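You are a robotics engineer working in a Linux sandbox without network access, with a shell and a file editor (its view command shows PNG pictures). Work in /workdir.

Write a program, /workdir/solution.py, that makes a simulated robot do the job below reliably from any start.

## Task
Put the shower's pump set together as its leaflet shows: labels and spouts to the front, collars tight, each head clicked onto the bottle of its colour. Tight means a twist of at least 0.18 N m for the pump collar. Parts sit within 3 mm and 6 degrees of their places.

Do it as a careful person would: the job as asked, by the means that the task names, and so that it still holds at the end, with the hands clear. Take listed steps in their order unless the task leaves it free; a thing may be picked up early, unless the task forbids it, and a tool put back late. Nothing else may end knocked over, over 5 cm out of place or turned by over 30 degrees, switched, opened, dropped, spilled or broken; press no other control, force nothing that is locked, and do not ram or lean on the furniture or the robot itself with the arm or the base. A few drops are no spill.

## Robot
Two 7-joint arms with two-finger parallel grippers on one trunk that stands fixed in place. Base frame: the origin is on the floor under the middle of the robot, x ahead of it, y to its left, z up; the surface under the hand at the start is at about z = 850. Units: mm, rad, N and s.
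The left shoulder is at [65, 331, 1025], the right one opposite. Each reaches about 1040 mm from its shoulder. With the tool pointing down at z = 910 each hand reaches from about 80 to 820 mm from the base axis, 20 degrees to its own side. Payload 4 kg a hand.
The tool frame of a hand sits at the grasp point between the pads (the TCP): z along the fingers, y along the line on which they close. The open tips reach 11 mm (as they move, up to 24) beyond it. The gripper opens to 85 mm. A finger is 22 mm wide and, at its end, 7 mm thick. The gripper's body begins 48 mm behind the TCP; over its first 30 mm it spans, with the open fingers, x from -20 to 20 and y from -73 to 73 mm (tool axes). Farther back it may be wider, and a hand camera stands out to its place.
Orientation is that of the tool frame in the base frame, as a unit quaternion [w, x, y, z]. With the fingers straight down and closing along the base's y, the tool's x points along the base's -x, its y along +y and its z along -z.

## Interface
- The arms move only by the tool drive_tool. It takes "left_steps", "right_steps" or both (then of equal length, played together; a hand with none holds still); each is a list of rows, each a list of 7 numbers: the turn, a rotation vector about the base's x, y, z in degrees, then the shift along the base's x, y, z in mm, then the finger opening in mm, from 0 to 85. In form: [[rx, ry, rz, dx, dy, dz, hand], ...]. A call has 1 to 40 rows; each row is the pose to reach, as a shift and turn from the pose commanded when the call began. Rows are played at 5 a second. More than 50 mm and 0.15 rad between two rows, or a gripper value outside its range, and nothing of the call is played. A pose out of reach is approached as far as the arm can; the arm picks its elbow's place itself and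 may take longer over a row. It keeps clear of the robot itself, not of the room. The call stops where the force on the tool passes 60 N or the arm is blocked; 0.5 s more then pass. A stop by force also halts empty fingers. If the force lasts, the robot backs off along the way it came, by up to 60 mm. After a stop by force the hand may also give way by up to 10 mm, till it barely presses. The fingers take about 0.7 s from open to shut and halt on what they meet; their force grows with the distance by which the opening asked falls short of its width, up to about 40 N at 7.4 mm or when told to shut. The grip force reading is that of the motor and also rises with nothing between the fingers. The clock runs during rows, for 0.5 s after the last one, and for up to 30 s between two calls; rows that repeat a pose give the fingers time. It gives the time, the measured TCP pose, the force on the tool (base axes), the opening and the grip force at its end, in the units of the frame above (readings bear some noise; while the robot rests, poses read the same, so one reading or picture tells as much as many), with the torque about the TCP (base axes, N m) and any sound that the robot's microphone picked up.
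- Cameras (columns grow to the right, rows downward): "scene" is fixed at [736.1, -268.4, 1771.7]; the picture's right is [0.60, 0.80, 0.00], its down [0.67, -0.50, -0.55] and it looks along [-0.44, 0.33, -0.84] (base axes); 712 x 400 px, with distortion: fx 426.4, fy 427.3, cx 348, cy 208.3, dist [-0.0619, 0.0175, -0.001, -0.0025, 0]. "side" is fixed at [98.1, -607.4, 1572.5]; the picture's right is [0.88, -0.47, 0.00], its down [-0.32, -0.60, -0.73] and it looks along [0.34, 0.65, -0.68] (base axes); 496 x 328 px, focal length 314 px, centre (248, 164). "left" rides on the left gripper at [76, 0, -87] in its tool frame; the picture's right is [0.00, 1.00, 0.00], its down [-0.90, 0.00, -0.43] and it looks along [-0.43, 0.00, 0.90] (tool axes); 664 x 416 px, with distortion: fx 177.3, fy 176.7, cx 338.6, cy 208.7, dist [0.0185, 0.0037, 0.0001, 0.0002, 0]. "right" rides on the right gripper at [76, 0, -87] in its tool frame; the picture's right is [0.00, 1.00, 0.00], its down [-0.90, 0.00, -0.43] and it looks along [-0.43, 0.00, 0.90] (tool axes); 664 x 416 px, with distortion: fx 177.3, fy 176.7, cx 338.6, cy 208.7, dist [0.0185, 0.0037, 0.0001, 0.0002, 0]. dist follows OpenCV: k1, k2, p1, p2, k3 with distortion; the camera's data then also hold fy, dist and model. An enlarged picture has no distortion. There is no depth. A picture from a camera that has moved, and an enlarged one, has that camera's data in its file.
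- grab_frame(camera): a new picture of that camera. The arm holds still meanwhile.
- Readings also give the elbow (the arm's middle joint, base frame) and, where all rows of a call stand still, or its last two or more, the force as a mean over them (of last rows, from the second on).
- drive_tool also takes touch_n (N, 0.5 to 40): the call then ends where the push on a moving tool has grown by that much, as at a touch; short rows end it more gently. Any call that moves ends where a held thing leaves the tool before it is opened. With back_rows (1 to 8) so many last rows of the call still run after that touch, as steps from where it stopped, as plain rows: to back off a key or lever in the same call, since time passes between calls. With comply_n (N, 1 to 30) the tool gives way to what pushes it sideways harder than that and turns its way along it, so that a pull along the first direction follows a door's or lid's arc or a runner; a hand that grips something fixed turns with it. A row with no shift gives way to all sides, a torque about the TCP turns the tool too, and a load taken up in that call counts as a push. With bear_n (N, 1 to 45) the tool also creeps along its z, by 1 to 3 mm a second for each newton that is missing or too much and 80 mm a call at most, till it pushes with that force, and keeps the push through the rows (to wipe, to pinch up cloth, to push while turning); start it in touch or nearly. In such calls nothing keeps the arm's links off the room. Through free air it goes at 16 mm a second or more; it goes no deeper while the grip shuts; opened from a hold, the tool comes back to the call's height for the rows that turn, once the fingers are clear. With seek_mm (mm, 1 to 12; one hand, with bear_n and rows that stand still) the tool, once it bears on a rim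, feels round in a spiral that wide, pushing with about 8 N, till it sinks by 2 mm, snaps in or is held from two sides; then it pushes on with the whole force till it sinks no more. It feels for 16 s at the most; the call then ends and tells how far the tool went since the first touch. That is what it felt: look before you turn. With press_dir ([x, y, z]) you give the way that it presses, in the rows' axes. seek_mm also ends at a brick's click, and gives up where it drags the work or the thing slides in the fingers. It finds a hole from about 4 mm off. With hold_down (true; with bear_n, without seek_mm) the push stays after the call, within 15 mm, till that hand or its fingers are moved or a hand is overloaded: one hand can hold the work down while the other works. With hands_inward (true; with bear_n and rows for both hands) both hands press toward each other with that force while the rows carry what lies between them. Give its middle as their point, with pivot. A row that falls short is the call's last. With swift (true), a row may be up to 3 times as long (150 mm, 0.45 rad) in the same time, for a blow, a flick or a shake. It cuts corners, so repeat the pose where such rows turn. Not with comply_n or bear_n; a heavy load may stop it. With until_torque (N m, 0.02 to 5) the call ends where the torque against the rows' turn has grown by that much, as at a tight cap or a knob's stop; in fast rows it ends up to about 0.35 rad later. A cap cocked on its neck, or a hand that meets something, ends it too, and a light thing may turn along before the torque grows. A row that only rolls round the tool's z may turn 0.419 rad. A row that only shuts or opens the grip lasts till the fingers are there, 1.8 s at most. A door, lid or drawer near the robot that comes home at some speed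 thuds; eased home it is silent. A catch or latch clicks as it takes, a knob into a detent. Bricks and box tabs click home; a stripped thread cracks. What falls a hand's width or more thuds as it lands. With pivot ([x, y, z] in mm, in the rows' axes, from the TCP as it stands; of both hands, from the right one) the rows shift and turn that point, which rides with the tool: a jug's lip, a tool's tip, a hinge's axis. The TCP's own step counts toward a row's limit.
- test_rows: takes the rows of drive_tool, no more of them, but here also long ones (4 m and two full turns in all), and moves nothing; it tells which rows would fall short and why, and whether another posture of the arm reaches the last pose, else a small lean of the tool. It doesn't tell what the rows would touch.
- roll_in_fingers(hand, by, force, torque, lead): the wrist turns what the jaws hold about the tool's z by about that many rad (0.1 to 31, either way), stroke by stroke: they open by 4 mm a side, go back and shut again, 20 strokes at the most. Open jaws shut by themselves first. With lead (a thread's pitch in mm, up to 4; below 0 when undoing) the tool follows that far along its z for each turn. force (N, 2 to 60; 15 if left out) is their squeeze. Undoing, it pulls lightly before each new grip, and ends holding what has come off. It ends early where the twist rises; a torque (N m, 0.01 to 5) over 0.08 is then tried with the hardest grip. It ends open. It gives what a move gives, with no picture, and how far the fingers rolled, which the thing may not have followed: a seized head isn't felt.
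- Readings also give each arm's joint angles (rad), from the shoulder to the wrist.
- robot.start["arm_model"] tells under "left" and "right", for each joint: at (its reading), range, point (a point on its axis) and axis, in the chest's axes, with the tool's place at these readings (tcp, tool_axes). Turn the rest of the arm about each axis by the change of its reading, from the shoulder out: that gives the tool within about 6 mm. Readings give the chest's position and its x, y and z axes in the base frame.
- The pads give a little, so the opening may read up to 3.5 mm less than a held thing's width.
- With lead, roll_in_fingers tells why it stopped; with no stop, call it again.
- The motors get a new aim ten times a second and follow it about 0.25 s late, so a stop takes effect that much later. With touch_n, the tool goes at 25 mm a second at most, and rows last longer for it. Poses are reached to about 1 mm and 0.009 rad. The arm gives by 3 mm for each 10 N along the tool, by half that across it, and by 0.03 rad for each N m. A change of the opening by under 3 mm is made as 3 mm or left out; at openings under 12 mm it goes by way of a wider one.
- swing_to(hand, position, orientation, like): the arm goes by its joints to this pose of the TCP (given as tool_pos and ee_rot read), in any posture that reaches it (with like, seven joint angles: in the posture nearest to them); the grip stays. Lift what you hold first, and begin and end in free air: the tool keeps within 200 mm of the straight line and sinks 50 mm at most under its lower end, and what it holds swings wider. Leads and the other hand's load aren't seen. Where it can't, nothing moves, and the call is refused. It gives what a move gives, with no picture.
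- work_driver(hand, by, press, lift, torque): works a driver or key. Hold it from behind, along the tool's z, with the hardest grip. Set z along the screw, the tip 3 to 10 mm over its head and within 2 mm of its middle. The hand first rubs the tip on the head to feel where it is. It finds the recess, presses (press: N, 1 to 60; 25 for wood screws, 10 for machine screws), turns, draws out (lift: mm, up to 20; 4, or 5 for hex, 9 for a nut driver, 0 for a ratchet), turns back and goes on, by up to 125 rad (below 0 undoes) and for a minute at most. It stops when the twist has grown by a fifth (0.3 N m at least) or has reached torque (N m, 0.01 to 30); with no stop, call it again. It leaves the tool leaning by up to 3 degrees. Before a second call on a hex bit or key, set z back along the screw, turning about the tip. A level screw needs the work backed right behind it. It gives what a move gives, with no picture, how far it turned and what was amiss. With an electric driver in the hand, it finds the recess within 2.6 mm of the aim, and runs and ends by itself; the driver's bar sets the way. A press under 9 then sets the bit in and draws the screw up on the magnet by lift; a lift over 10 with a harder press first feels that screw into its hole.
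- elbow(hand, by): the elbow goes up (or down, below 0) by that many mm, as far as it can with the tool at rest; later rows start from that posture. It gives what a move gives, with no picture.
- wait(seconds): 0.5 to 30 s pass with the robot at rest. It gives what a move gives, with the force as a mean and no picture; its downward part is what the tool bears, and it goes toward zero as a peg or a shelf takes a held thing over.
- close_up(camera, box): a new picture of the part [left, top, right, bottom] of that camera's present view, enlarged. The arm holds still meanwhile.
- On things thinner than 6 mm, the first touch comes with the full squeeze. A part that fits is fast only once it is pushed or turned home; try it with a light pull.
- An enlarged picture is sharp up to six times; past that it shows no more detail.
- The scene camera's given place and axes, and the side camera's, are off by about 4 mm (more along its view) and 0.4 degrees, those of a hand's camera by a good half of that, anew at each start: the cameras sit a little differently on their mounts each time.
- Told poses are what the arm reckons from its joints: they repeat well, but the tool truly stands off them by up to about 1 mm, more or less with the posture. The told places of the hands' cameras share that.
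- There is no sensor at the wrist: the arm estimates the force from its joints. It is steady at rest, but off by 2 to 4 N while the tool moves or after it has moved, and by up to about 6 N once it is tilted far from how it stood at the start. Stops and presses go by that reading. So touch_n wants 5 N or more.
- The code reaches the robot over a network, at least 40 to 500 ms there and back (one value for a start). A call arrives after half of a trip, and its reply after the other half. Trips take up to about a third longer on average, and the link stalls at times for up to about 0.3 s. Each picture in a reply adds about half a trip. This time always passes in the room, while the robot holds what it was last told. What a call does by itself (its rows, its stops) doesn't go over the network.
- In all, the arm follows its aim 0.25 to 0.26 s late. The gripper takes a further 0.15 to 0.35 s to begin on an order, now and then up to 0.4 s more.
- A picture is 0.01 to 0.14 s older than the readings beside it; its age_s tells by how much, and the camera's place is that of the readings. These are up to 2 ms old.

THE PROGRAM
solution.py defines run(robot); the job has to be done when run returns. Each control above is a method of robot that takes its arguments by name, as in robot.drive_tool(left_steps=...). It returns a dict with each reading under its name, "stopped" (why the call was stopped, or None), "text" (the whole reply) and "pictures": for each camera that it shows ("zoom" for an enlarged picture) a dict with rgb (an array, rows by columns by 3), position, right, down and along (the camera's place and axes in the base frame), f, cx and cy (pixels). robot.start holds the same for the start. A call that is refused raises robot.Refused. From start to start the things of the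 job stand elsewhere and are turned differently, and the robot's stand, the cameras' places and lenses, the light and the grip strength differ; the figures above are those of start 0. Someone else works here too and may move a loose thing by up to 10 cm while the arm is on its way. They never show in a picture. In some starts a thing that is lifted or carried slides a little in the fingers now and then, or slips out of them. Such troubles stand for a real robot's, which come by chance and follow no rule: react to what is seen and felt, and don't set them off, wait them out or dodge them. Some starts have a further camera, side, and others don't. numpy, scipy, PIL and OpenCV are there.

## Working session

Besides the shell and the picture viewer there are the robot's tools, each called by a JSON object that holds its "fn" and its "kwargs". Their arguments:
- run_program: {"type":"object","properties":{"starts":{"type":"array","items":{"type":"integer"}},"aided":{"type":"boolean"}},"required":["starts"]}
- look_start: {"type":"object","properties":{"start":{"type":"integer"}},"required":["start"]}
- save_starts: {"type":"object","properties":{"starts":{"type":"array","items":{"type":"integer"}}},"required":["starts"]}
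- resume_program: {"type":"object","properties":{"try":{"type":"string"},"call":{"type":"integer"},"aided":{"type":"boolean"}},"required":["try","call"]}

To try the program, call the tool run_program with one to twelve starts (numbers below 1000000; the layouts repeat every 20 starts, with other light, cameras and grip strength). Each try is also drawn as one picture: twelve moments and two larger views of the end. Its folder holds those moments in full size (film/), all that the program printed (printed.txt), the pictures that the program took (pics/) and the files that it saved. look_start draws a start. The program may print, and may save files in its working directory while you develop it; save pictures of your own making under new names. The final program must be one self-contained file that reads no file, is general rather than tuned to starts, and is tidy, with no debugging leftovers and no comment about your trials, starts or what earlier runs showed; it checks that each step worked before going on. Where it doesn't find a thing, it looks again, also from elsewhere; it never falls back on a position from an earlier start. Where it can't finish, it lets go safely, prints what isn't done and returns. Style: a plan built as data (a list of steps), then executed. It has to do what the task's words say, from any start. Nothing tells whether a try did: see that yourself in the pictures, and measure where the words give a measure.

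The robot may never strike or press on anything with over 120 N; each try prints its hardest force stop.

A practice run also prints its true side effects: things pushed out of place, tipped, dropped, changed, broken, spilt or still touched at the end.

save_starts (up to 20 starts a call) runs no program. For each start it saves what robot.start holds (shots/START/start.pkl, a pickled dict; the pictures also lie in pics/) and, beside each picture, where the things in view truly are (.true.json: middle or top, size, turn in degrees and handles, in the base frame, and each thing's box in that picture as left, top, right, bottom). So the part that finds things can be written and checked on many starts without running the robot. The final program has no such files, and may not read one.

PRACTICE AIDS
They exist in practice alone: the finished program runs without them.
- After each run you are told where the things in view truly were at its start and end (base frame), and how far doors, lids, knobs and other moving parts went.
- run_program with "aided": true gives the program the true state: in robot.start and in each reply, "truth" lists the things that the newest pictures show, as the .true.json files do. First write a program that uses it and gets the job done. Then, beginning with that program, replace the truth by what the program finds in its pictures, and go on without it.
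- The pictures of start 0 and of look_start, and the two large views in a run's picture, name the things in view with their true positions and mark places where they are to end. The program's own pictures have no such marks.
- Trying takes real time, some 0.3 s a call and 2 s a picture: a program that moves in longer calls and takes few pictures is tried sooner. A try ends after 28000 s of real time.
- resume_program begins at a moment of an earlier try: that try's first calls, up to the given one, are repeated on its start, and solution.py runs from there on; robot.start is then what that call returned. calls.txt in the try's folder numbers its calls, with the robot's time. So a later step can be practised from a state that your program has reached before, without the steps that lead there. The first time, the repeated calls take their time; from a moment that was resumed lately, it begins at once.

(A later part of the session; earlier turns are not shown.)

View /workdir/v/b.png

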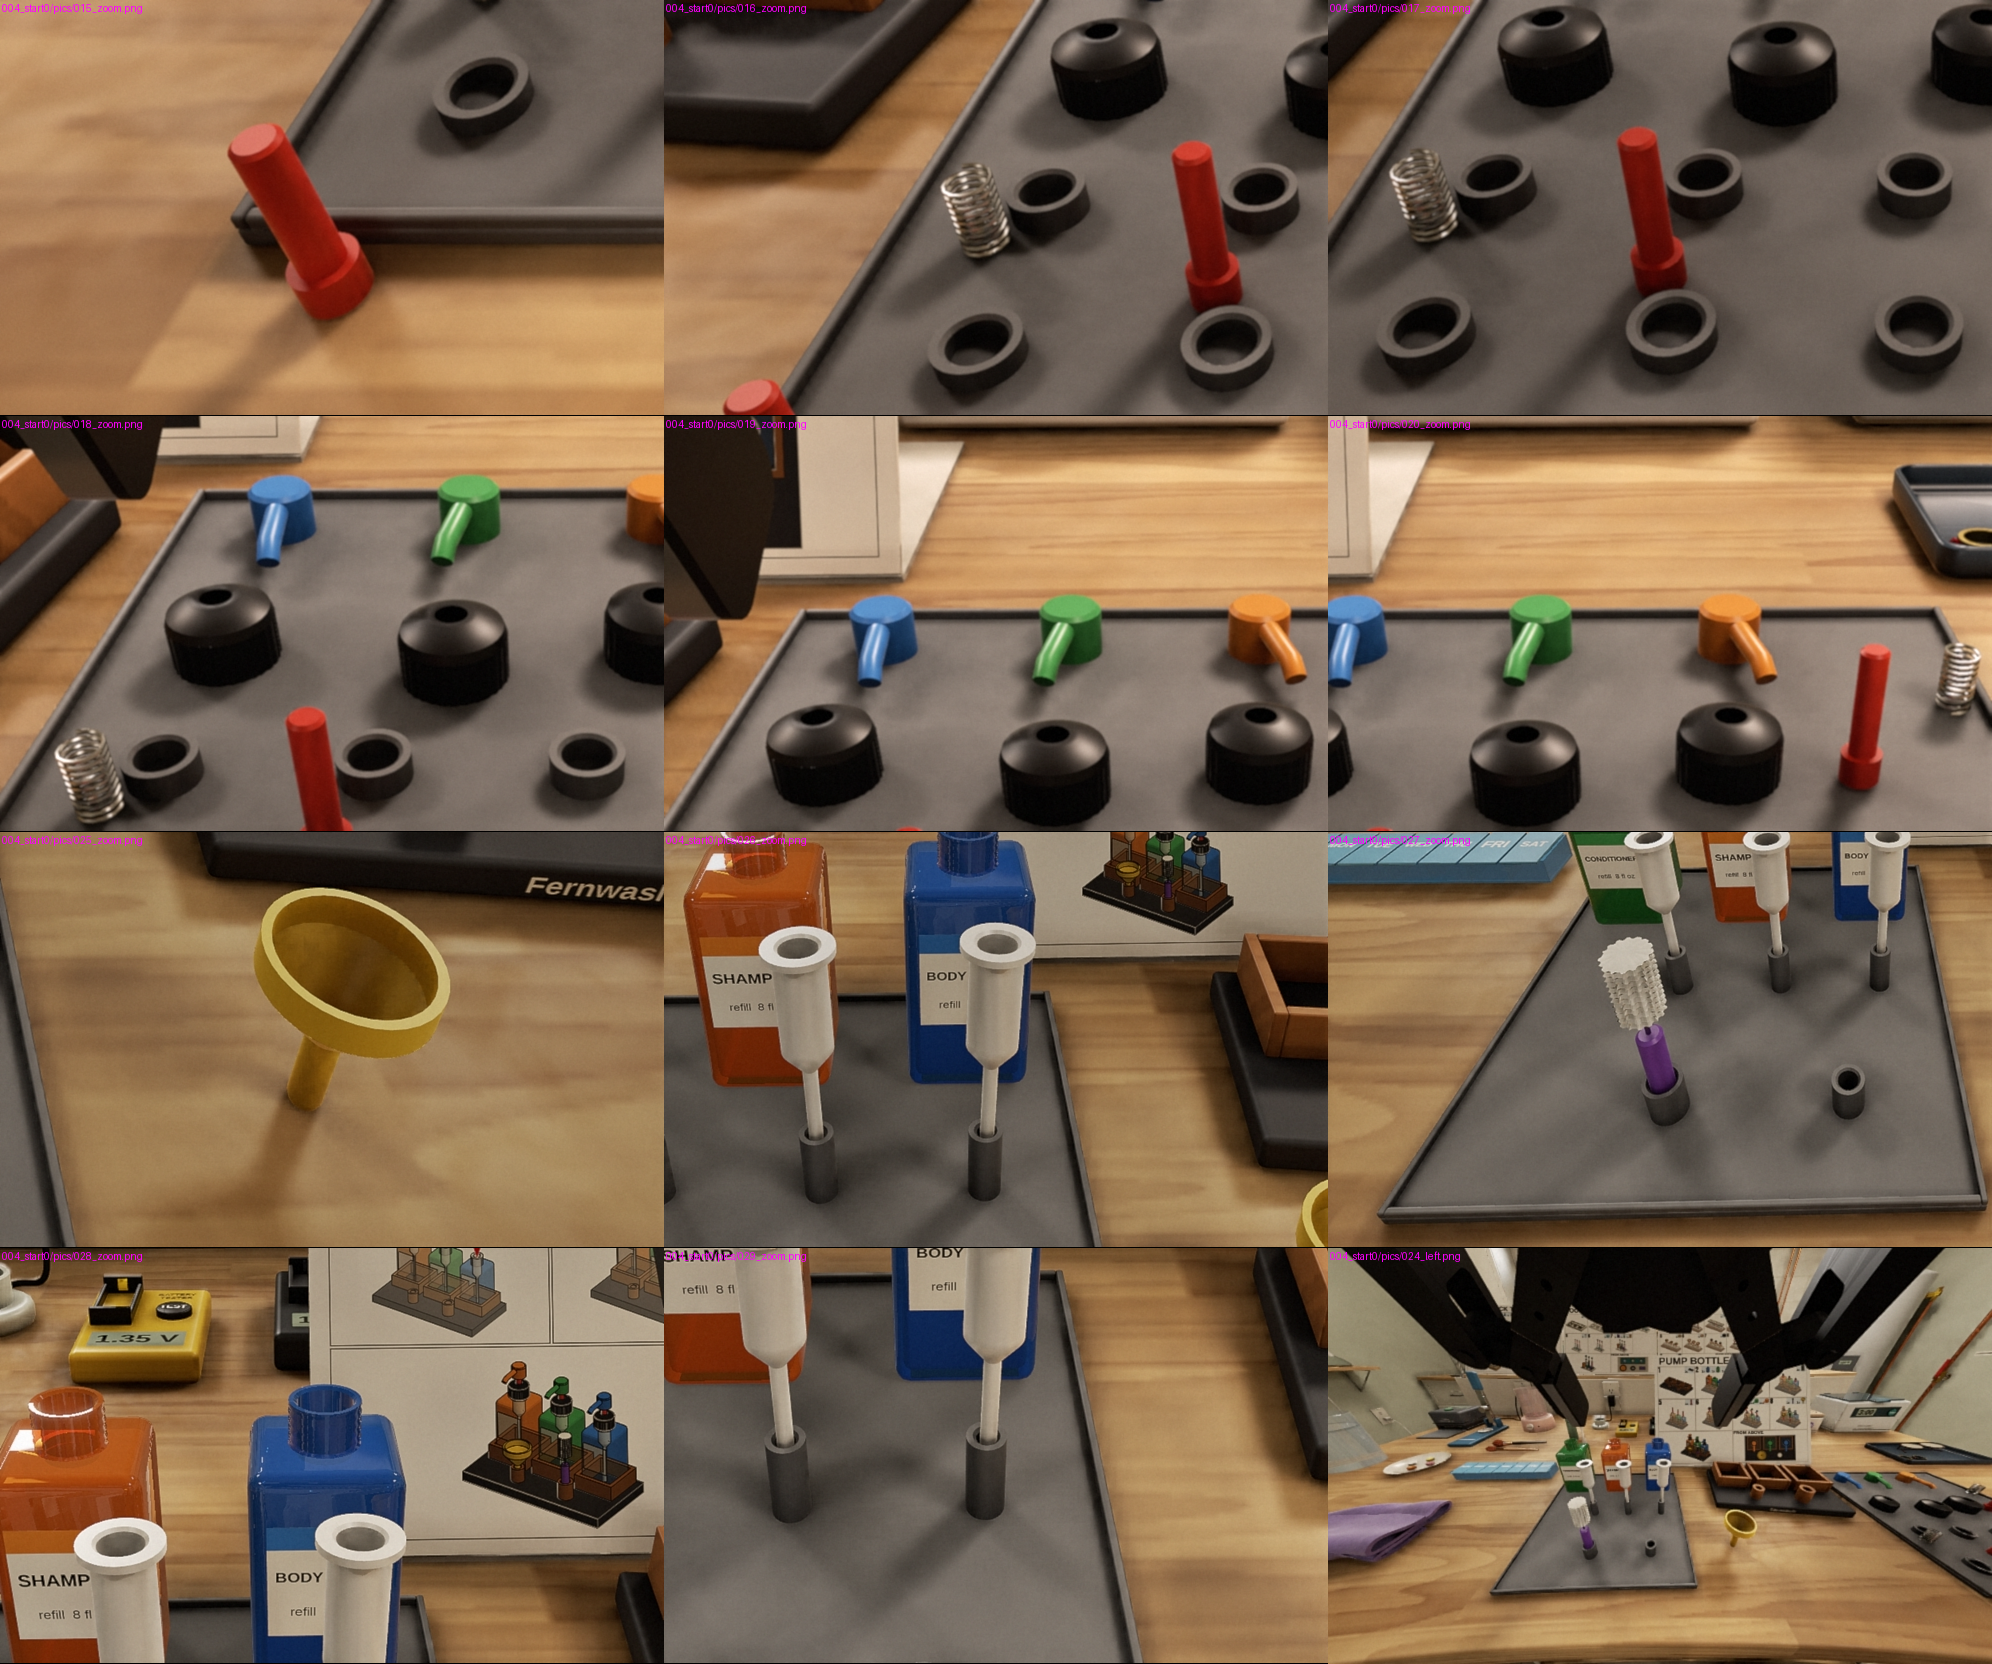

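```bash
cd /workdir; python3 - <<'EOF'
import json,glob,pickle,numpy as np
from scipy.spatial.transform import Rotation as Rot
np.set_printoptions(precision=3,suppress=True,linewidth=200)
for s in range(20):
    d=pickle.load(open(f'/workdir/shots/{s}/start.pkl','rb'))
    out=[]
    for h in ('left','right'):
        c=d['pictures'][h];q=d[h+'_ee_rot'];R=Rot.from_quat([*q[1:],q[0]]).as_matrix()
        out+=[np.round(R.T@(c['position']-d[h+'_tool_pos']),1),R.T@c['along']]
    print(s,*out,c['f'],c.get('fy'),c['cx'],c['cy'],c['rgb'].shape,c.get('dist'))
for s in range(20):
    things={}
    for f in sorted(glob.glob(f'/workdir/shots/{s}/pics/*.true.json')):
        for t in json.load(open(f))['things']:
            things[(t['name'],tuple(t['centre']))]=t
    def S(n,y=False): return ' '.join('%d,%d'%tuple(t['centre'][:2])+('@%d'%t['yaw'] if y else '')+('T%d'%t['tilt'] if t['tilt']>1 else '') for k,t in sorted(things.items()) if n in k[0])
    print(s,'caddy',S('caddy',1),'| bot',S('empty',1),'| fun',S('funnel'),'| bar',S('barrel'),'| br',S('brush'),'| spr',S('spring'),'| pis',S('piston'),'| col',S('collar'),S('head',1))
    for k,t in things.items():
        if 'head' in k[0]: print(t)
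EOF
```

```text
0 [ 75.  -0. -88.] [-0.429 -0.002  0.903] [ 75.9  -0.1 -86.8] [-0.429 -0.002  0.903] 177.3 176.7 338.6 208.7 (416, 664, 3) [0.018 0.004 0.    0.    0.   ]
1 [ 76.1  -0.6 -88. ] [-0.43   0.001  0.903] [ 75.6   0.6 -86.9] [-0.43   0.002  0.903] 177.3 176.7 338.6 208.7 (416, 664, 3) [0.018 0.004 0.    0.    0.   ]
2 [ 75.6   0.9 -88.2] [-0.43  -0.     0.903] [ 75.3  -0.5 -86.9] [-0.429  0.001  0.903] 177.3 176.7 338.6 208.7 (416, 664, 3) [0.018 0.004 0.    0.    0.   ]
3 [ 76.5   0.3 -88. ] [-0.43  -0.     0.903] [ 75.5   0.  -86.8] [-0.43  -0.001  0.903] 177.3 176.7 338.6 208.7 (416, 664, 3) [0.018 0.004 0.    0.    0.   ]
4 [ 75.4  -0.8 -88.3] [-0.43   0.001  0.903] [ 75.8   0.2 -86.9] [-0.43   0.001  0.903] 177.3 176.7 338.6 208.7 (416, 664, 3) [0.018 0.004 0.    0.    0.   ]
5 [ 75.1  -0.9 -88.2] [-0.431 -0.     0.902] [ 75.6   0.  -86.8] [-0.429 -0.001  0.903] 177.3 176.7 338.6 208.7 (416, 664, 3) [0.018 0.004 0.    0.    0.   ]
6 [ 75.5   0.9 -88.2] [-0.43   0.001  0.903] [ 75.6  -0.4 -87.2] [-0.429 -0.     0.903] 177.3 176.7 338.6 208.7 (416, 664, 3) [0.018 0.004 0.    0.    0.   ]
7 [ 75.7  -0.8 -87.9] [-0.431  0.002  0.902] [ 75.6   0.4 -86.8] [-0.431  0.002  0.902] 177.3 176.7 338.6 208.7 (416, 664, 3) [0.018 0.004 0.    0.    0.   ]
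8 [ 76.2  -0.8 -88.5] [-0.43   0.001  0.903] [ 75.6   0.5 -86.9] [-0.43   0.002  0.903] 177.3 176.7 338.6 208.7 (416, 664, 3) [0.018 0.004 0.    0.    0.   ]
9 [ 75.6   1.  -88.1] [-0.431 -0.002  0.902] [ 75.7  -0.4 -87.5] [-0.43  -0.001  0.903] 177.3 176.7 338.6 208.7 (416, 664, 3) [0.018 0.004 0.    0.    0.   ]
10 [ 76.7   0.1 -87.6] [-0.429  0.     0.903] [ 75.4  -0.1 -87.1] [-0.429 -0.     0.903] 177.3 176.7 338.6 208.7 (416, 664, 3) [0.018 0.004 0.    0.    0.   ]
11 [ 76.3  -1.  -88.6] [-0.431  0.001  0.902] [ 75.2   0.6 -87. ] [-0.432  0.001  0.902] 177.3 176.7 338.6 208.7 (416, 664, 3) [0.018 0.004 0.    0.    0.   ]
12 [ 76.3   0.8 -88.1] [-0.428  0.     0.904] [ 75.4  -0.1 -86.9] [-0.429 -0.001  0.903] 177.3 176.7 338.6 208.7 (416, 664, 3) [0.018 0.004 0.    0.    0.   ]
13 [ 76.2  -0.8 -88.4] [-0.43   0.001  0.903] [ 75.8   0.4 -87. ] [-0.43   0.001  0.903] 177.3 176.7 338.6 208.7 (416, 664, 3) [0.018 0.004 0.    0.    0.   ]
14 [ 76.3   0.8 -88.2] [-0.429 -0.     0.903] [ 75.5   0.  -86.8] [-0.429 -0.     0.903] 177.3 176.7 338.6 208.7 (416, 664, 3) [0.018 0.004 0.    0.    0.   ]
15 [ 75.1  -0.7 -88.3] [-0.428  0.002  0.904] [ 75.9   0.9 -86.8] [-0.428 -0.     0.904] 177.3 176.7 338.6 208.7 (416, 664, 3) [0.018 0.004 0.    0.    0.   ]
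16 [ 75.6  -0.7 -88.2] [-0.43   0.001  0.903] [ 75.6   0.4 -86.9] [-0.43  -0.     0.903] 177.3 176.7 338.6 208.7 (416, 664, 3) [0.018 0.004 0.    0.    0.   ]
17 [ 76.4  -0.7 -88. ] [-0.432  0.001  0.902] [ 75.9   0.2 -87. ] [-0.432  0.002  0.902] 177.3 176.7 338.6 208.7 (416, 664, 3) [0.018 0.004 0.    0.    0.   ]
18 [ 75.8   1.  -87.9] [-0.431 -0.001  0.902] [ 75.4  -0.3 -87.1] [-0.431 -0.001  0.903] 177.3 176.7 338.6 208.7 (416, 664, 3) [0.018 0.004 0.    0.    0.   ]
19 [ 76.3  -0.  -88. ] [-0.431 -0.001  0.903] [ 75.5   0.1 -86.8] [-0.431  0.001  0.902] 177.3 176.7 338.6 208.7 (416, 664, 3) [0.018 0.004 0.    0.    0.   ]
0 caddy 408,69@-96 | bot 432,308@-89 430,480@-89 431,394@-89 | fun 285,191 | bar 349,365 349,427 350,302 | br 270,412 | spr 261,-326 295,-106 404,-328 | pis 215,-104 276,-167 361,-289 | col 364,-120 
1 caddy 370,72@-90 | bot 415,255@-164 432,426@-90 432,340@-90 | fun 237,147 | bar 350,311 351,249 351,375 | br 272,360 | spr 235,-147 320,-243 430,-399 | pis 217,-202 270,-328 318,-347 | col 364,-170 
2 caddy 352,-48@-18 | bot 432,205@-89 428,376@-89 430,290@-89 | fun 210,298 | bar 349,261 349,323 351,198 | br 270,307 | spr 264,-377 264,-287 313,-287 | pis 216,-206 318,-405 406,-425 | col 364,-220 
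3 caddy 447,134@-18 | bot 532,304@-90 532,476@-90 532,390@-90 | fun 320,370 | bar 450,299 450,361 451,425 | br 372,410 | spr 319,-79 389,-291 585,-182 | pis 374,-208 401,-70 469,-311 | col 464,-120 
4 caddy 396,-57@-45 | bot 482,154@-90 482,326@-90 482,240@-90 | fun 283,163 | bar 400,212 401,149 401,275 | br 322,260 | spr 456,-222 506,-448 534,-337 | pis 314,-438 346,-249 369,-425 | col 413,-255 
5 caddy 454,54@-106 | bot 534,263@-88 528,435@-88 531,349@-88 | fun 315,68 | bar 449,380 450,319 453,255 | br 371,363 | spr 334,-310 376,-306 394,-256 | pis 419,-121 468,-396 584,-193 | col 464,-170 
6 caddy 396,-24@-161 | bot 482,154@-90 467,321@-31 482,240@-90 | fun 321,146 | bar 400,212 401,149 401,275 | br 322,260 | spr 307,-306 369,-221 490,-386 | pis 285,-471 332,-474 437,-454 | col 414,-270 
7 caddy 375,54@56 | bot 432,254@-90 432,426@-90 432,340@-90 | fun 206,203 | bar 350,311 351,249 351,375 | br 272,360 | spr 277,-226 301,-256 327,-120 | pis 271,-322 277,-388 292,-352 | col 361,-180 
8 caddy 378,-9@162 | bot 482,204@-90 482,376@-90 482,290@-90 | fun 304,193 | bar 400,261 401,199 401,324 | br 322,310 | spr 293,-364 503,-405 533,-257 | pis 335,-285 379,-398 379,-269 | col 414,-220 
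9 caddy 381,-3@78 | bot 432,204@-90 432,376@-90 439,303@99 | fun 205,194 | bar 350,261 351,199 351,324 | br 272,310 | spr 243,-181 287,-346 461,-427 | pis 216,-350 296,-401 322,-389 | col 369,-243 
10 caddy 416,-26@168 | bot 482,154@-90 482,326@-90 471,225@-109 | fun 255,184 | bar 400,212 401,149 401,274 | br 322,260 | spr 288,-385 335,-295 533,-316 | pis 292,-319 333,-473 368,-436 | col 414,-270 
11 caddy 401,51@162 | bot 482,304@-90 482,476@-90 469,384@-63 | fun 367,199 | bar 400,361 401,299 401,424 | br 322,410 | spr 315,-326 397,-331 523,-73 | pis 267,-71 333,-129 442,-297 | col 423,-120 
12 caddy 409,-40@-95 | bot 480,166@-90 479,338@-90 480,252@-90 | fun 275,54 | bar 399,160 399,222 399,286 | br 320,271 | spr 295,-298 313,-441 519,-221 | pis 393,-222 421,-480 470,-253 | col 414,-270 
13 caddy 393,-119@78 | bot 432,104@-90 432,276@-90 432,190@-90 | fun 248,-47 | bar 350,161 351,99 351,225 | br 272,210 | spr 309,-514 388,-517 482,-398 | pis 279,-529 443,-289 449,-501 | col 363,-335 
14 caddy 438,-10@-78 | bot 532,204@-90 532,376@-90 532,290@-90 | fun 317,234 | bar 450,262 451,199 451,324 | br 372,310 | spr 406,-408 484,-431 529,-172 | pis 371,-365 495,-398 584,-191 | col 464,-220 
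15 caddy 379,65@71 | bot 471,261@80 482,426@-90 482,340@-90 | fun 269,352 | bar 400,311 401,249 401,375 | br 322,360 | spr 340,-319 375,-379 534,-155 | pis 266,-227 328,-253 421,-207 | col 414,-170 
16 caddy 342,-67@-177 | bot 425,203@-92 432,375@-92 440,308@-6 | fun 225,178 | bar 344,201 346,263 349,326 | br 269,315 | spr 315,-424 324,-172 484,-378 | pis 235,-375 272,-340 280,-217 | col 364,-220 
17 caddy 532,123@92 | bot 540,318@-173 532,476@-90 532,390@-90 | fun 366,173 | bar 450,361 451,299 451,424 | br 372,410 | spr 368,-252 373,-90 492,-298 | pis 334,-288 443,-314 581,-340 | col 477,-114 
18 caddy 499,-64@-91 | bot 532,154@-90 518,338@6 532,240@-90 | fun 348,35 | bar 450,212 451,149 451,275 | br 372,260 | spr 346,-328 404,-470 512,-220 | pis 410,-499 433,-333 579,-225 | col 473,-293 
19 caddy 327,61@9 | bot 432,204@-90 432,376@-90 414,278@109 | fun 285,195 | bar 350,261 351,199 351,325 | br 272,310 | spr 234,-172 275,-297 465,-215 | pis 216,-291 319,-297 380,-387 | col 364,-220 
```

```bash
cd /workdir; mkdir -p dev; cat > dev/base.py <<'EOF'
import numpy as np, json, pickle, time
from scipy.spatial.transform import Rotation as Rot
np.set_printoptions(precision=2,suppress=True,linewidth=200)
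DOWN=Rot.from_quat([0,1,0,0])
def RZ(a): return Rot.from_euler('z',a,degrees=True)
def RY(a): return Rot.from_euler('y',a,degrees=True)
def RX(a): return Rot.from_euler('x',a,degrees=True)
class B:
    def __init__(s,robot):
        s.robot=robot; s.r=dict(robot.start); s.log=[]; s.op={h:min(85,max(0,s.r[h+'_opening'])) for h in('left','right')}; s.rec('start',{},robot.start)
        for h in s.op:
            if s.r[h+'_finger_force']>15: s.op[h]=0
    def rec(s,n,k,r):
        q=dict(r); q['pictures']={a:{x:y for x,y in b.items() if x!='rgb'} for a,b in r.get('pictures',{}).items()}
        s.log.append((n,k,q,{a:b for a,b in s.r.items() if a not in('pictures','text','truth')}))
    def call(s,n,**k):
        r=getattr(s.robot,n)(**k); s.r.update(r); s.rec(n,k,r); return r
    def save(s): pickle.dump(s.log,open('log.pkl','wb'))
    def pose(s,h):
        q=s.r[h+'_ee_rot']; return np.array(s.r[h+'_tool_pos']),Rot.from_quat([*q[1:],q[0]])
    def extra(s,r): return ' | '.join(l for l in r['text'].split('\n') if not l.startswith(('left_','right_','chest','t:','left joints','right joints')))
    def show(s,h,r,tag=''):
        print(len(s.log)-1,tag,h,'t',r.get('t'),s.pose(h)[0],'rot',(s.pose(h)[1]*DOWN.inv()).as_euler('zyx',degrees=True),'F',s.r[h+'_wrist_force'],'T',s.r[h+'_ft_torque'],'op',s.r[h+'_opening'],s.r[h+'_finger_force'],s.extra(r))
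    def go(s,h,p=None,R=None,op=None,step=35,hold=1,tag='',**k):
        p0,R0=s.pose(h); d=np.zeros(3) if p is None else np.array(p)-p0; rv=np.zeros(3) if R is None else (R*R0.inv()).as_rotvec()
        if op is not None: s.op[h]=op
        n=min(40-hold,int(max(np.linalg.norm(d)/step,np.linalg.norm(rv)/0.13))+1)
        rows=[[*(np.degrees(rv)*i/n),*(d*i/n),s.op[h]] for i in range(1,n+1)]
        rows+=[rows[-1]]*hold
        return s.rows(h,rows,tag,**k)
    def rows(s,h,rows,tag='',**k):
        r=s.call('drive_tool',**{h+'_steps':[[float(x) for x in r] for r in rows]},**k); s.show(h,r,tag); return r
    def zoom(s,h,p,k=6,tool=False):
        p0,R=s.pose(h); d=(np.array(p,float) if tool else R.inv().apply(np.array(p)-p0))-[76,0,-87]
        z=d@[-.43,0,.903]; x=d[1]/z; y=d@[-.903,0,-.43]/z; r2=x*x+y*y; g=1+.0185*r2+.0037*r2*r2
        u=338.6+177.3*x*g; v=208.7+176.7*y*g; w=332/k; hh=208/k
        u=np.clip(u,w,664-w); v=np.clip(v,hh,416-hh)
        return s.call('close_up',camera=h,box=[int(round(a)) for a in(u-w,v-hh,u+w,v+hh)])
def run(robot):
    b=B(robot)
    try: main(b)
    finally: b.save()
EOF
cat > dev/e1.py <<'EOF'
def main(b):
    for h,y in (('left',300),('right',-280)):
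        b.go(h,[350,y,1100],DOWN)
    for h,y in (('left',300),('right',-280)):
        for a in (0,40,-40):
            b.go(h,[350,y,1060],RZ(a)*DOWN)
            b.zoom(h,[330,y,850],2.2)
        b.zoom(h,[0,0,5],4,True)
        b.go(h,[390,y+50,1020],DOWN); b.zoom(h,[330,y,850],2.2)
        b.go(h,[350,y+70,1040],RX(-22)*DOWN); b.zoom(h,[330,y,850],2.2)
        b.go(h,[350,y-70,1040],RX(22)*DOWN); b.zoom(h,[330,y,850],2.2)
        b.go(h,[350,y,1050],DOWN,40,hold=5); b.zoom(h,[0,0,15],6,True)
        b.go(h,None,None,0,hold=5); b.zoom(h,[0,0,15],6,True)
        for d in ([.3,0,0],[.3,0,0],[-.6,0,0],[0,.3,0],[0,-1,0],[0,0,-20],[0,0,20]):
            b.rows(h,[[0,0,0,*d,0]]*2,str(d))
EOF
cat dev/base.py dev/e1.py > solution.py
```

```text
(no output)
```

{"fn": "run_program", "kwargs": {"starts": [0,3,5,26], "aided": true}}

```text
start 0: the program ran to its end; ended at 61 s after 50 calls; force stops 0; side effects: none; picture: runs/005_start0/film.png
truly, at the start (base frame, mm): shower caddy base middle [408.0, 69.0, 872.0], turned -96.0 degrees; pump barrel middle [350.0, 302.0, 910.0], turned -89.0 degrees; pump spring middle [404.0, -328.0, 866.0], turned 162.0 degrees; pump piston middle [361.0, -289.0, 877.0], turned -56.0 degrees; empty shampoo bottle middle [431.0, 394.0, 912.0], turned -89.0 degrees; pump barrel middle [349.0, 365.0, 910.0], turned -89.0 degrees; pump spring middle [261.0, -326.0, 866.0], turned -31.0 degrees; pump piston middle [276.0, -167.0, 877.0], turned 28.0 degrees; empty conditioner bottle middle [430.0, 480.0, 912.0], turned -89.0 degrees; pump barrel middle [349.0, 427.0, 910.0], turned -89.0 degrees; pump spring middle [295.0, -106.0, 866.0], turned 29.0 degrees; pump piston middle [215.0, -104.0, 872.0], turned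 8.0 degrees; empty body wash bottle middle [432.0, 308.0, 912.0], turned -89.0 degrees; refill funnel middle [285.0, 191.0, 878.0], turned 48.0 degrees; bottle brush middle [270.0, 412.0, 908.0], turned -89.0 degrees; pump collar middle [364.0, -120.0, 865.0], turned -90.0 degrees
truly, at the end (base frame, mm): shower caddy base middle [408.0, 69.0, 872.0], turned -96.0 degrees; pump barrel middle [350.0, 302.0, 910.0], turned -89.0 degrees; pump spring middle [404.0, -328.0, 866.0], turned 162.0 degrees; pump piston middle [361.0, -289.0, 877.0], turned -56.0 degrees; empty shampoo bottle middle [431.0, 394.0, 912.0], turned -89.0 degrees; pump barrel middle [349.0, 365.0, 910.0], turned -89.0 degrees; pump spring middle [261.0, -326.0, 866.0], turned -31.0 degrees; pump piston middle [276.0, -167.0, 877.0], turned 28.0 degrees; empty conditioner bottle middle [430.0, 480.0, 912.0], turned -89.0 degrees; pump barrel middle [349.0, 427.0, 910.0], turned -89.0 degrees; pump spring middle [295.0, -106.0, 866.0], turned 29.0 degrees; pump piston middle [215.0, -104.0, 872.0], turned 8.0 degrees; empty body wash bottle middle [432.0, 308.0, 912.0], turned -89.0 degrees; refill funnel middle [285.0, 191.0, 878.0], turned 48.0 degrees; bottle brush middle [270.0, 412.0, 908.0], turned -89.0 degrees; pump collar middle [364.0, -120.0, 865.0], turned -90.0 degrees
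1.3, -1.2, -1.0] T [0.22, -0.02, 0.04] op 0.0 29.2 
22 [-0.6, 0, 0] left t 26.9 [ 349.7  300.4 1049.4] rot [-0.   -0.23 -0.23] F [0.4, -0.9, 0.1] T [0.09, -0.07, 0.01] op 0.0 28.9 
23 [0, 0.3, 0] left t 27.9 [ 349.7  300.3 1049.4] rot [-0.   -0.23 -0.23] F [0.4, -0.8, 0.1] T [0.08, -0.07, 0.01] op 0.0 28.9 
24 [0, -1, 0] left t 29.0 [ 349.1  299.5 1049.5] rot [-0.   -0.23 -0.23] F [0.8, -0.1, 0.0] T [0.03, -0.05, 0.03] op 0.0 29.4 
25 [0, 0, -20] left t 30.1 [ 349.   299.5 1029.9] rot [-0.   -0.23 -0.23] F [1.3, -0.1, 0.2] T [0.19, 0.01, -0.01] op 0.0 29.1 
26 [0, 0, 20] left t 31.2 [ 349.6  299.2 1049.7] rot [-0.   -0.23 -0.23] F [0.3, -0.4, -0.2] T [0.07, -0.12, -0.16] op 0.0 28.8 
27  right t 32.5 [ 350.  -280.2 1060. ] rot [ 0.11  0.   -0.  ] F [0.2, -1.0, 1.3] T [0.19, 0.0, 0.17] op 85.2 0.1 
29  right t 37.9 [ 350.9 -279.9 1059.9] rot [39.62 -0.15 -0.07] F [-1.0, -0.1, 1.1] T [-0.11, -0.14, -0.02] op 85.2 0.1 
31  right t 41.2 [ 349.6 -279.7 1060.7] rot [-39.88  -0.11  -0.04] F [-1.4, -1.8, 0.3] T [0.14, -0.1, 0.11] op 85.2 0.1 
34  right t 43.8 [ 390.  -230.  1019.6] rot [ 0.    0.34 -0.11] F [-1.3, -2.0, 2.5] T [0.16, -0.19, 0.06] op 85.2 0.0 
36  right t 45.5 [ 349.6 -210.2 1040.4] rot [ -0.06  -0.34 -21.56] F [-0.3, -1.5, 1.5] T [0.29, -0.13, 0.21] op 85.2 0.1 
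38  right t 48.1 [ 350.  -350.3 1039.7] rot [ 0.07  0.25 22.01] F [-3.4, 1.6, 1.8] T [-0.28, -0.29, -0.04] op 85.2 0.0 
40  right t 50.7 [ 350.4 -279.8 1050.1] rot [ 0.  0. -0.] F [-0.1, -0.1, 2.0] T [-0.05, 0.04, 0.07] op 40.8 0.0 
42  right t 53.4 [ 350.4 -279.8 1050.1] rot [ 0.  0. -0.] F [-0.1, -0.3, 2.0] T [-0.04, 0.05, 0.08] op 0.0 27.0 
44 [0.3, 0, 0] right t 54.7 [ 350.4 -279.8 1050.1] rot [ 0.  0. -0.] F [-0.1, -0.2, 2.1] T [-0.05, 0.01, 0.08] op 0.0 26.4 
45 [0.3, 0, 0] right t 55.8 [ 350.4 -279.8 1050.1] rot [ 0.  0. -0.] F [-0.1, -0.4, 2.1] T [-0.01, 0.02, 0.07] op 0.0 26.8 
46 [-0.6, 0, 0] right t 56.9 [ 350.4 -279.8 1050.1] rot [ 0.  0. -0.] F [0.0, -0.2, 2.0] T [-0.06, 0.03, 0.05] op 0.0 26.3 
47 [0, 0.3, 0] right t 57.9 [ 350.4 -279.8 1050.1] rot [ 0.  0. -0.] F [0.0, -0.2, 2.0] T [-0.05, 0.03, 0.08] op 0.0 26.8 
48 [0, -1, 0] right t 59.0 [ 349.9 -280.5 1050.2] rot [ 0.  0. -0.] F [-0.3, 0.2, 1.2] T [-0.09, 0.0, 0.08] op 0.0 26.3 
49 [0, 0, -20] right t 60.1 [ 349.8 -280.6 1030.1] rot [ 0.  0. -0.] F [-2.0, -0.5, 0.7] T [0.04, -0.32, 0.07] op 0.0 26.8 
50 [0, 0, 20] right t 61.1 [ 350.5 -280.5 1049.8] rot [ 0.  0. -0.] F [-1.9, -2.5, 1.7] T [0.5, -0.38, 0.06] op 0.0 26.3

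start 3: the program ran to its end; ended at 56 s after 50 calls; force stops 0; side effects: none; picture: runs/005_start3/film.png
truly, at the start (base frame, mm): shower caddy base middle [447.0, 134.0, 872.0], turned -18.0 degrees; pump barrel middle [450.0, 299.0, 910.0], turned -90.0 degrees; pump spring middle [319.0, -79.0, 861.0], turned 146.0 degrees; pump piston middle [374.0, -208.0, 877.0], turned -23.0 degrees; empty shampoo bottle middle [532.0, 390.0, 912.0], turned -90.0 degrees; pump barrel middle [450.0, 361.0, 910.0], turned -90.0 degrees; pump spring middle [585.0, -182.0, 861.0], turned 23.0 degrees; pump piston middle [401.0, -70.0, 872.0], turned -150.0 degrees; empty conditioner bottle middle [532.0, 476.0, 912.0], turned -90.0 degrees; pump barrel middle [451.0, 425.0, 910.0], turned -90.0 degrees; pump spring middle [389.0, -291.0, 866.0], turned 51.0 degrees; pump piston middle [469.0, -311.0, 877.0], turned 33.0 degrees; empty body wash bottle middle [532.0, 304.0, 912.0], turned -90.0 degrees; refill funnel middle [320.0, 370.0, 878.0], turned -114.0 degrees; bottle brush middle [372.0, 410.0, 908.0], turned -90.0 degrees; pump collar middle [464.0, -120.0, 865.0], turned -90.0 degrees
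truly, at the end (base frame, mm): shower caddy base middle [447.0, 134.0, 872.0], turned -18.0 degrees; pump barrel middle [450.0, 299.0, 910.0], turned -90.0 degrees; pump spring middle [319.0, -79.0, 861.0], turned 146.0 degrees; pump piston middle [374.0, -208.0, 877.0], turned -23.0 degrees; empty shampoo bottle middle [532.0, 390.0, 912.0], turned -90.0 degrees; pump barrel middle [450.0, 361.0, 910.0], turned -90.0 degrees; pump spring middle [585.0, -182.0, 861.0], turned 23.0 degrees; pump piston middle [401.0, -70.0, 872.0], turned -150.0 degrees; empty conditioner bottle middle [532.0, 476.0, 912.0], turned -90.0 degrees; pump barrel middle [451.0, 425.0, 910.0], turned -90.0 degrees; pump spring middle [389.0, -291.0, 866.0], turned 51.0 degrees; pump piston middle [469.0, -311.0, 877.0], turned 33.0 degrees; empty body wash bottle middle [532.0, 304.0, 912.0], turned -90.0 degrees; refill funnel middle [320.0, 370.0, 878.0], turned -114.0 degrees; bottle brush middle [372.0, 410.0, 908.0], turned -90.0 degrees; pump collar middle [464.0, -120.0, 865.0], turned -90.0 degrees
 25.2 [ 349.6  299.8 1050.4] rot [-0.34 -0.23 -0.  ] F [-0.7, 0.3, -0.2] T [-0.2, -0.16, 0.13] op 0.0 33.8 
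23 [0, 0.3, 0] left t 26.2 [ 349.6  299.8 1050.4] rot [-0.34 -0.23 -0.  ] F [-0.7, 0.3, -0.1] T [-0.2, -0.16, 0.13] op 0.0 32.9 
24 [0, -1, 0] left t 27.2 [ 349.6  299.8 1050.4] rot [-0.34 -0.23 -0.  ] F [-0.8, 0.3, -0.1] T [-0.19, -0.17, 0.12] op 0.0 33.7 
25 [0, 0, -20] left t 28.2 [ 349.8  299.4 1030.1] rot [-0.34 -0.23  0.11] F [-1.5, -0.4, 0.4] T [-0.2, -0.3, -0.03] op 0.0 34.0 
26 [0, 0, 20] left t 29.2 [ 349.5  299.4 1050.3] rot [-0.34 -0.23 -0.  ] F [-1.1, -1.1, -0.4] T [0.02, -0.24, -0.02] op 0.0 33.8 
27  right t 30.4 [ 349.8 -280.  1059.8] rot [ 0.    0.11 -0.  ] F [-0.6, -2.1, 1.5] T [0.39, -0.16, 0.03] op 85.2 0.0 
29  right t 33.9 [ 350.9 -280.2 1060.1] rot [39.99 -0.07  0.15] F [-0.7, -0.4, 0.2] T [0.17, 0.06, 0.02] op 85.2 0.1 
31  right t 37.0 [ 349.5 -279.8 1060. ] rot [-39.99   0.19  -0.18] F [-1.1, -1.6, 0.9] T [0.36, -0.01, 0.12] op 85.2 0.1 
34  right t 39.4 [ 390.2 -229.7 1019.7] rot [-0.11 -0.    0.34] F [-1.5, -0.6, 1.2] T [0.14, -0.16, 0.02] op 85.2 0.1 
36  right t 41.0 [ 349.9 -210.2 1040.9] rot [  0.13   0.09 -22.26] F [-0.9, -0.9, -0.2] T [0.07, -0.13, 0.14] op 85.2 0.0 
38  right t 43.8 [ 349.2 -350.4 1038.9] rot [ 0.    0.   22.15] F [-0.6, 0.4, 1.4] T [-0.05, 0.05, -0.22] op 85.2 0.0 
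40  right t 46.1 [ 350.2 -279.7 1050.4] rot [-0.23 -0.23  0.11] F [0.1, -1.3, -0.2] T [0.37, -0.01, -0.15] op 40.0 0.2 
42  right t 48.7 [ 350.2 -279.7 1050.4] rot [-0.23 -0.23  0.11] F [0.0, -1.4, -0.2] T [0.4, -0.04, -0.15] op 0.0 33.0 
44 [0.3, 0, 0] right t 49.9 [ 350.2 -279.7 1050.4] rot [-0.23 -0.23  0.11] F [0.1, -1.3, -0.2] T [0.4, -0.03, -0.14] op 0.0 32.3 
45 [0.3, 0, 0] right t 50.9 [ 351.7 -279.9 1050.4] rot [-0.23 -0.23  0.11] F [-0.6, -1.3, -0.3] T [0.32, -0.05, -0.1] op 0.0 32.2 
46 [-0.6, 0, 0] right t 51.9 [ 351.  -279.8 1050.5] rot [-0.23 -0.23  0.11] F [-0.4, -1.0, -0.4] T [0.25, -0.02, -0.14] op 0.0 32.5 
47 [0, 0.3, 0] right t 52.9 [ 351.  -279.8 1050.5] rot [-0.23 -0.23  0.11] F [-0.4, -1.1, -0.3] T [0.25, -0.01, -0.14] op 0.0 32.2 
48 [0, -1, 0] right t 53.9 [ 351.  -279.8 1050.5] rot [-0.23 -0.23  0.11] F [-0.4, -1.1, -0.3] T [0.26, -0.01, -0.14] op 0.0 31.8 
49 [0, 0, -20] right t 54.9 [ 350.1 -280.6 1030.9] rot [-0.23 -0.23  0.11] F [-1.4, -1.0, 0.6] T [0.16, -0.02, -0.16] op 0.0 31.5 
50 [0, 0, 20] right t 56.0 [ 350.5 -280.4 1050.6] rot [-0.23 -0.23  0.11] F [-0.4, -1.1, 0.8] T [0.2, 0.13, -0.06] op 0.0 31.8

start 5: the program ran to its end; ended at 72 s after 50 calls; force stops 0; side effects: none; picture: runs/005_start5/film.png
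truly, at the start (base frame, mm): shower caddy base middle [454.0, 54.0, 872.0], turned -106.0 degrees; pump barrel middle [453.0, 255.0, 910.0], turned -88.0 degrees; pump spring middle [334.0, -310.0, 866.0], turned -126.0 degrees; pump piston middle [419.0, -121.0, 872.0], turned 53.0 degrees; empty shampoo bottle middle [531.0, 349.0, 912.0], turned -88.0 degrees; pump barrel middle [450.0, 319.0, 910.0], turned -88.0 degrees; pump spring middle [376.0, -306.0, 866.0], turned 25.0 degrees; pump piston middle [584.0, -193.0, 872.0], turned -53.0 degrees; empty conditioner bottle middle [528.0, 435.0, 912.0], turned -88.0 degrees; pump barrel middle [449.0, 380.0, 910.0], turned -88.0 degrees; pump spring middle [394.0, -256.0, 866.0], turned -165.0 degrees; pump piston middle [468.0, -396.0, 872.0], turned 176.0 degrees; empty body wash bottle middle [534.0, 263.0, 912.0], turned -88.0 degrees; refill funnel middle [315.0, 68.0, 878.0], turned -31.0 degrees; bottle brush middle [371.0, 363.0, 908.0], turned -88.0 degrees; pump collar middle [464.0, -170.0, 865.0], turned -90.0 degrees
truly, at the end (base frame, mm): shower caddy base middle [454.0, 54.0, 872.0], turned -106.0 degrees; pump barrel middle [453.0, 255.0, 910.0], turned -88.0 degrees; pump spring middle [334.0, -310.0, 866.0], turned -126.0 degrees; pump piston middle [419.0, -121.0, 872.0], turned 53.0 degrees; empty shampoo bottle middle [531.0, 349.0, 912.0], turned -88.0 degrees; pump barrel middle [450.0, 319.0, 910.0], turned -88.0 degrees; pump spring middle [376.0, -306.0, 866.0], turned 25.0 degrees; pump piston middle [584.0, -193.0, 872.0], turned -53.0 degrees; empty conditioner bottle middle [528.0, 435.0, 912.0], turned -88.0 degrees; pump barrel middle [449.0, 380.0, 910.0], turned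 -88.0 degrees; pump spring middle [394.0, -256.0, 866.0], turned -165.0 degrees; pump piston middle [468.0, -396.0, 872.0], turned 176.0 degrees; empty body wash bottle middle [534.0, 263.0, 912.0], turned -88.0 degrees; refill funnel middle [315.0, 68.0, 878.0], turned -31.0 degrees; bottle brush middle [371.0, 363.0, 908.0], turned -88.0 degrees; pump collar middle [464.0, -170.0, 865.0], turned -90.0 degrees
, 0] left t 32.6 [ 349.4  299.8 1050.3] rot [-0.46 -0.    0.23] F [-0.7, -0.2, 0.8] T [-0.03, -0.15, 0.08] op 0.0 36.0 
23 [0, 0.3, 0] left t 33.8 [ 349.5  299.7 1050.3] rot [-0.46 -0.    0.23] F [-0.7, -0.3, 0.8] T [-0.02, -0.13, 0.08] op 0.0 35.7 
24 [0, -1, 0] left t 35.0 [ 349.5  299.8 1050.3] rot [-0.46 -0.    0.23] F [-0.8, -0.2, 0.8] T [-0.04, -0.14, 0.07] op 0.0 35.1 
25 [0, 0, -20] left t 36.2 [ 349.3  298.8 1029.8] rot [-0.46 -0.    0.23] F [0.7, 0.9, 1.4] T [-0.12, 0.16, 0.0] op 0.0 35.6 
26 [0, 0, 20] left t 37.5 [ 349.4  299.1 1050.1] rot [-0.46 -0.    0.11] F [-0.9, 0.3, 1.9] T [-0.05, -0.02, -0.09] op 0.0 34.9 
27  right t 38.8 [ 350.5 -280.7 1060. ] rot [ 0.    0.11 -0.  ] F [0.0, 1.8, 0.9] T [-0.31, 0.02, -0.02] op 85.3 0.1 
29  right t 45.5 [ 350.5 -279.4 1060.3] rot [39.99 -0.32  0.12] F [-1.1, -1.3, -1.5] T [0.12, -0.23, 0.09] op 85.3 0.0 
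31  right t 49.1 [ 349.5 -280.3 1059.9] rot [-39.77   0.15  -0.07] F [-0.6, 1.5, -1.7] T [-0.14, 0.0, -0.03] op 85.3 0.0 
34  right t 52.2 [ 389.5 -229.1 1019.1] rot [-0.23 -0.    0.34] F [0.1, 1.3, -0.6] T [-0.23, -0.04, -0.01] op 85.3 0.1 
36  right t 54.2 [ 350.6 -210.3 1041. ] rot [ -0.25  -0.07 -22.15] F [-0.8, -1.3, -0.3] T [0.16, -0.09, 0.04] op 85.3 0.0 
38  right t 57.1 [ 349.4 -350.7 1039.5] rot [ 0.58 -0.   22.15] F [0.5, 1.0, -1.8] T [-0.07, 0.24, -0.04] op 85.3 0.1 
40  right t 59.9 [ 350.4 -279.8 1050.4] rot [-0.23  0.34  0.  ] F [1.3, 1.0, -1.3] T [-0.23, 0.2, -0.06] op 40.5 0.1 
42  right t 62.9 [ 350.4 -279.8 1050.5] rot [-0.23  0.34  0.  ] F [1.0, 0.9, -1.4] T [-0.23, 0.15, -0.06] op 0.0 31.1 
44 [0.3, 0, 0] right t 64.5 [ 350.4 -279.8 1050.5] rot [-0.23  0.34  0.  ] F [1.0, 0.9, -1.4] T [-0.21, 0.16, -0.06] op 0.0 31.2 
45 [0.3, 0, 0] right t 65.6 [ 350.4 -279.8 1050.5] rot [-0.23  0.34  0.  ] F [0.9, 0.9, -1.4] T [-0.22, 0.15, -0.07] op 0.0 31.3 
46 [-0.6, 0, 0] right t 66.8 [ 350.4 -279.8 1050.5] rot [-0.23  0.34  0.  ] F [1.1, 1.0, -1.4] T [-0.22, 0.18, -0.07] op 0.0 30.6 
47 [0, 0.3, 0] right t 68.0 [ 350.4 -279.8 1050.5] rot [-0.23  0.34  0.  ] F [1.1, 1.0, -1.4] T [-0.24, 0.17, -0.06] op 0.0 30.8 
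48 [0, -1, 0] right t 69.1 [ 350.4 -279.8 1050.5] rot [-0.23  0.34  0.  ] F [0.9, 0.8, -1.3] T [-0.21, 0.15, -0.07] op 0.0 31.2 
49 [0, 0, -20] right t 70.3 [ 350.  -280.9 1030.3] rot [-0.23  0.34  0.  ] F [-0.4, 1.9, 0.8] T [-0.27, 0.02, 0.0] op 0.0 31.0 
50 [0, 0, 20] right t 71.5 [ 350.4 -280.3 1050.2] rot [-0.23  0.23  0.12] F [0.4, 1.3, -2.6] T [-0.15, 0.06, -0.12] op 0.0 31.1

start 26: the program ran to its end; ended at 62 s after 50 calls; force stops 0; side effects: none; picture: runs/005_start26/film.png
truly, at the start (base frame, mm): shower caddy base middle [396.0, -24.0, 872.0], turned -161.0 degrees; pump barrel middle [401.0, 149.0, 910.0], turned -90.0 degrees; pump spring middle [307.0, -306.0, 866.0], turned -179.0 degrees; pump piston middle [332.0, -474.0, 877.0], turned 83.0 degrees; empty shampoo bottle middle [482.0, 240.0, 912.0], turned -90.0 degrees; pump barrel middle [400.0, 212.0, 910.0], turned -90.0 degrees; pump spring middle [369.0, -221.0, 861.0], turned 21.0 degrees; pump piston middle [437.0, -454.0, 877.0], turned -104.0 degrees; empty conditioner bottle middle [467.0, 321.0, 912.0], turned -31.0 degrees; pump barrel middle [401.0, 275.0, 910.0], turned -90.0 degrees; pump spring middle [490.0, -386.0, 866.0], turned -140.0 degrees; pump piston middle [285.0, -471.0, 877.0], turned -66.0 degrees; empty body wash bottle middle [482.0, 154.0, 912.0], turned -90.0 degrees; refill funnel middle [321.0, 146.0, 883.0], turned -52.0 degrees; bottle brush middle [322.0, 260.0, 908.0], turned -90.0 degrees; pump collar middle [414.0, -270.0, 865.0], turned -90.0 degrees
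truly, at the end (base frame, mm): shower caddy base middle [396.0, -24.0, 872.0], turned -161.0 degrees; pump barrel middle [401.0, 149.0, 910.0], turned -90.0 degrees; pump spring middle [307.0, -306.0, 866.0], turned -179.0 degrees; pump piston middle [332.0, -474.0, 877.0], turned 83.0 degrees; empty shampoo bottle middle [482.0, 240.0, 912.0], turned -90.0 degrees; pump barrel middle [400.0, 212.0, 910.0], turned -90.0 degrees; pump spring middle [369.0, -221.0, 861.0], turned 21.0 degrees; pump piston middle [437.0, -454.0, 877.0], turned -104.0 degrees; empty conditioner bottle middle [467.0, 321.0, 912.0], turned -31.0 degrees; pump barrel middle [401.0, 275.0, 910.0], turned -90.0 degrees; pump spring middle [490.0, -386.0, 866.0], turned -140.0 degrees; pump piston middle [285.0, -471.0, 877.0], turned -66.0 degrees; empty body wash bottle middle [482.0, 154.0, 912.0], turned -90.0 degrees; refill funnel middle [321.0, 146.0, 883.0], turned -52.0 degrees; bottle brush middle [322.0, 260.0, 908.0], turned -90.0 degrees; pump collar middle [414.0, -270.0, 865.0], turned -90.0 degrees
p 0.0 37.5 
22 [-0.6, 0, 0] left t 29.5 [ 350.1  300.  1049.6] rot [-0.46 -0.23 -0.23] F [-1.6, 0.1, -0.1] T [-0.09, -0.31, 0.12] op 0.0 38.1 
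23 [0, 0.3, 0] left t 30.5 [ 350.1  299.9 1049.7] rot [-0.46 -0.23 -0.23] F [-1.4, -0.1, 0.1] T [-0.07, -0.28, 0.12] op 0.0 38.0 
24 [0, -1, 0] left t 31.5 [ 350.1  299.9 1049.7] rot [-0.46 -0.23 -0.23] F [-1.6, 0.1, 0.1] T [-0.1, -0.31, 0.12] op 0.0 37.4 
25 [0, 0, -20] left t 32.5 [ 349.6  298.6 1029.2] rot [-0.46 -0.23 -0.23] F [-1.3, -0.4, 0.2] T [0.08, -0.22, 0.08] op 0.0 38.0 
26 [0, 0, 20] left t 33.5 [ 349.7  299.4 1049.5] rot [-0.46 -0.23 -0.23] F [-1.1, 0.2, 0.5] T [0.02, -0.14, 0.01] op 0.0 37.8 
27  right t 34.7 [ 350.1 -280.  1059.6] rot [ 0.  0. -0.] F [1.4, -0.4, -1.0] T [0.15, 0.15, 0.16] op 85.2 0.1 
29  right t 40.6 [ 350.  -280.4 1060.1] rot [39.88  0.15  0.07] F [2.0, -1.3, -3.6] T [0.15, 0.2, 0.07] op 85.2 0.0 
31  right t 43.8 [ 350.6 -279.5 1059.8] rot [-39.88   0.16  -0.43] F [-0.6, -0.9, -2.0] T [0.08, -0.15, 0.11] op 85.2 0.1 
34  right t 46.1 [ 389.1 -230.2 1019.9] rot [0.11 0.23 0.34] F [0.8, -1.8, -3.3] T [0.24, 0.15, 0.0] op 85.2 0.2 
36  right t 47.6 [ 350.4 -209.7 1040.4] rot [ -0.13  -0.09 -22.15] F [0.5, -0.8, -3.0] T [-0.02, -0.06, 0.01] op 85.2 0.0 
38  right t 50.0 [ 349.5 -350.7 1040.1] rot [ 0.16 -0.2  22.15] F [0.6, -0.3, -3.1] T [0.31, 0.08, 0.06] op 85.2 0.1 
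40  right t 52.3 [ 350.7 -279.8 1049.4] rot [ 0.    0.34 -0.23] F [0.9, -2.7, -3.1] T [0.32, 0.14, 0.02] op 40.4 0.1 
42  right t 55.1 [ 350.7 -279.8 1049.4] rot [ 0.    0.34 -0.23] F [1.0, -2.7, -2.9] T [0.33, 0.16, 0.02] op 0.0 33.0 
44 [0.3, 0, 0] right t 56.3 [ 350.7 -279.8 1049.4] rot [ 0.    0.34 -0.23] F [0.7, -2.6, -3.0] T [0.31, 0.11, 0.03] op 0.0 33.1 
45 [0.3, 0, 0] right t 57.3 [ 350.7 -279.8 1049.4] rot [ 0.    0.34 -0.23] F [0.8, -2.6, -3.1] T [0.31, 0.12, 0.03] op 0.0 32.4 
46 [-0.6, 0, 0] right t 58.2 [ 350.7 -279.8 1049.4] rot [ 0.    0.34 -0.23] F [0.6, -2.5, -3.0] T [0.29, 0.11, 0.03] op 0.0 33.1 
47 [0, 0.3, 0] right t 59.2 [ 350.7 -279.8 1049.4] rot [ 0.    0.34 -0.23] F [0.6, -2.6, -2.9] T [0.31, 0.1, 0.02] op 0.0 33.3 
48 [0, -1, 0] right t 60.2 [ 350.5 -280.3 1049.4] rot [ 0.    0.34 -0.23] F [1.1, -2.2, -2.9] T [0.25, 0.19, 0.0] op 0.0 33.9 
49 [0, 0, -20] right t 61.3 [ 350.3 -280.3 1029.4] rot [ 0.    0.34 -0.23] F [0.3, -3.1, -0.3] T [0.32, -0.01, 0.12] op 0.0 32.9 
50 [0, 0, 20] right t 62.3 [ 350.4 -280.6 1049.7] rot [ 0.    0.23 -0.23] F [1.5, -1.8, -2.8] T [0.17, 0.22, 0.02] op 0.0 33.1
```

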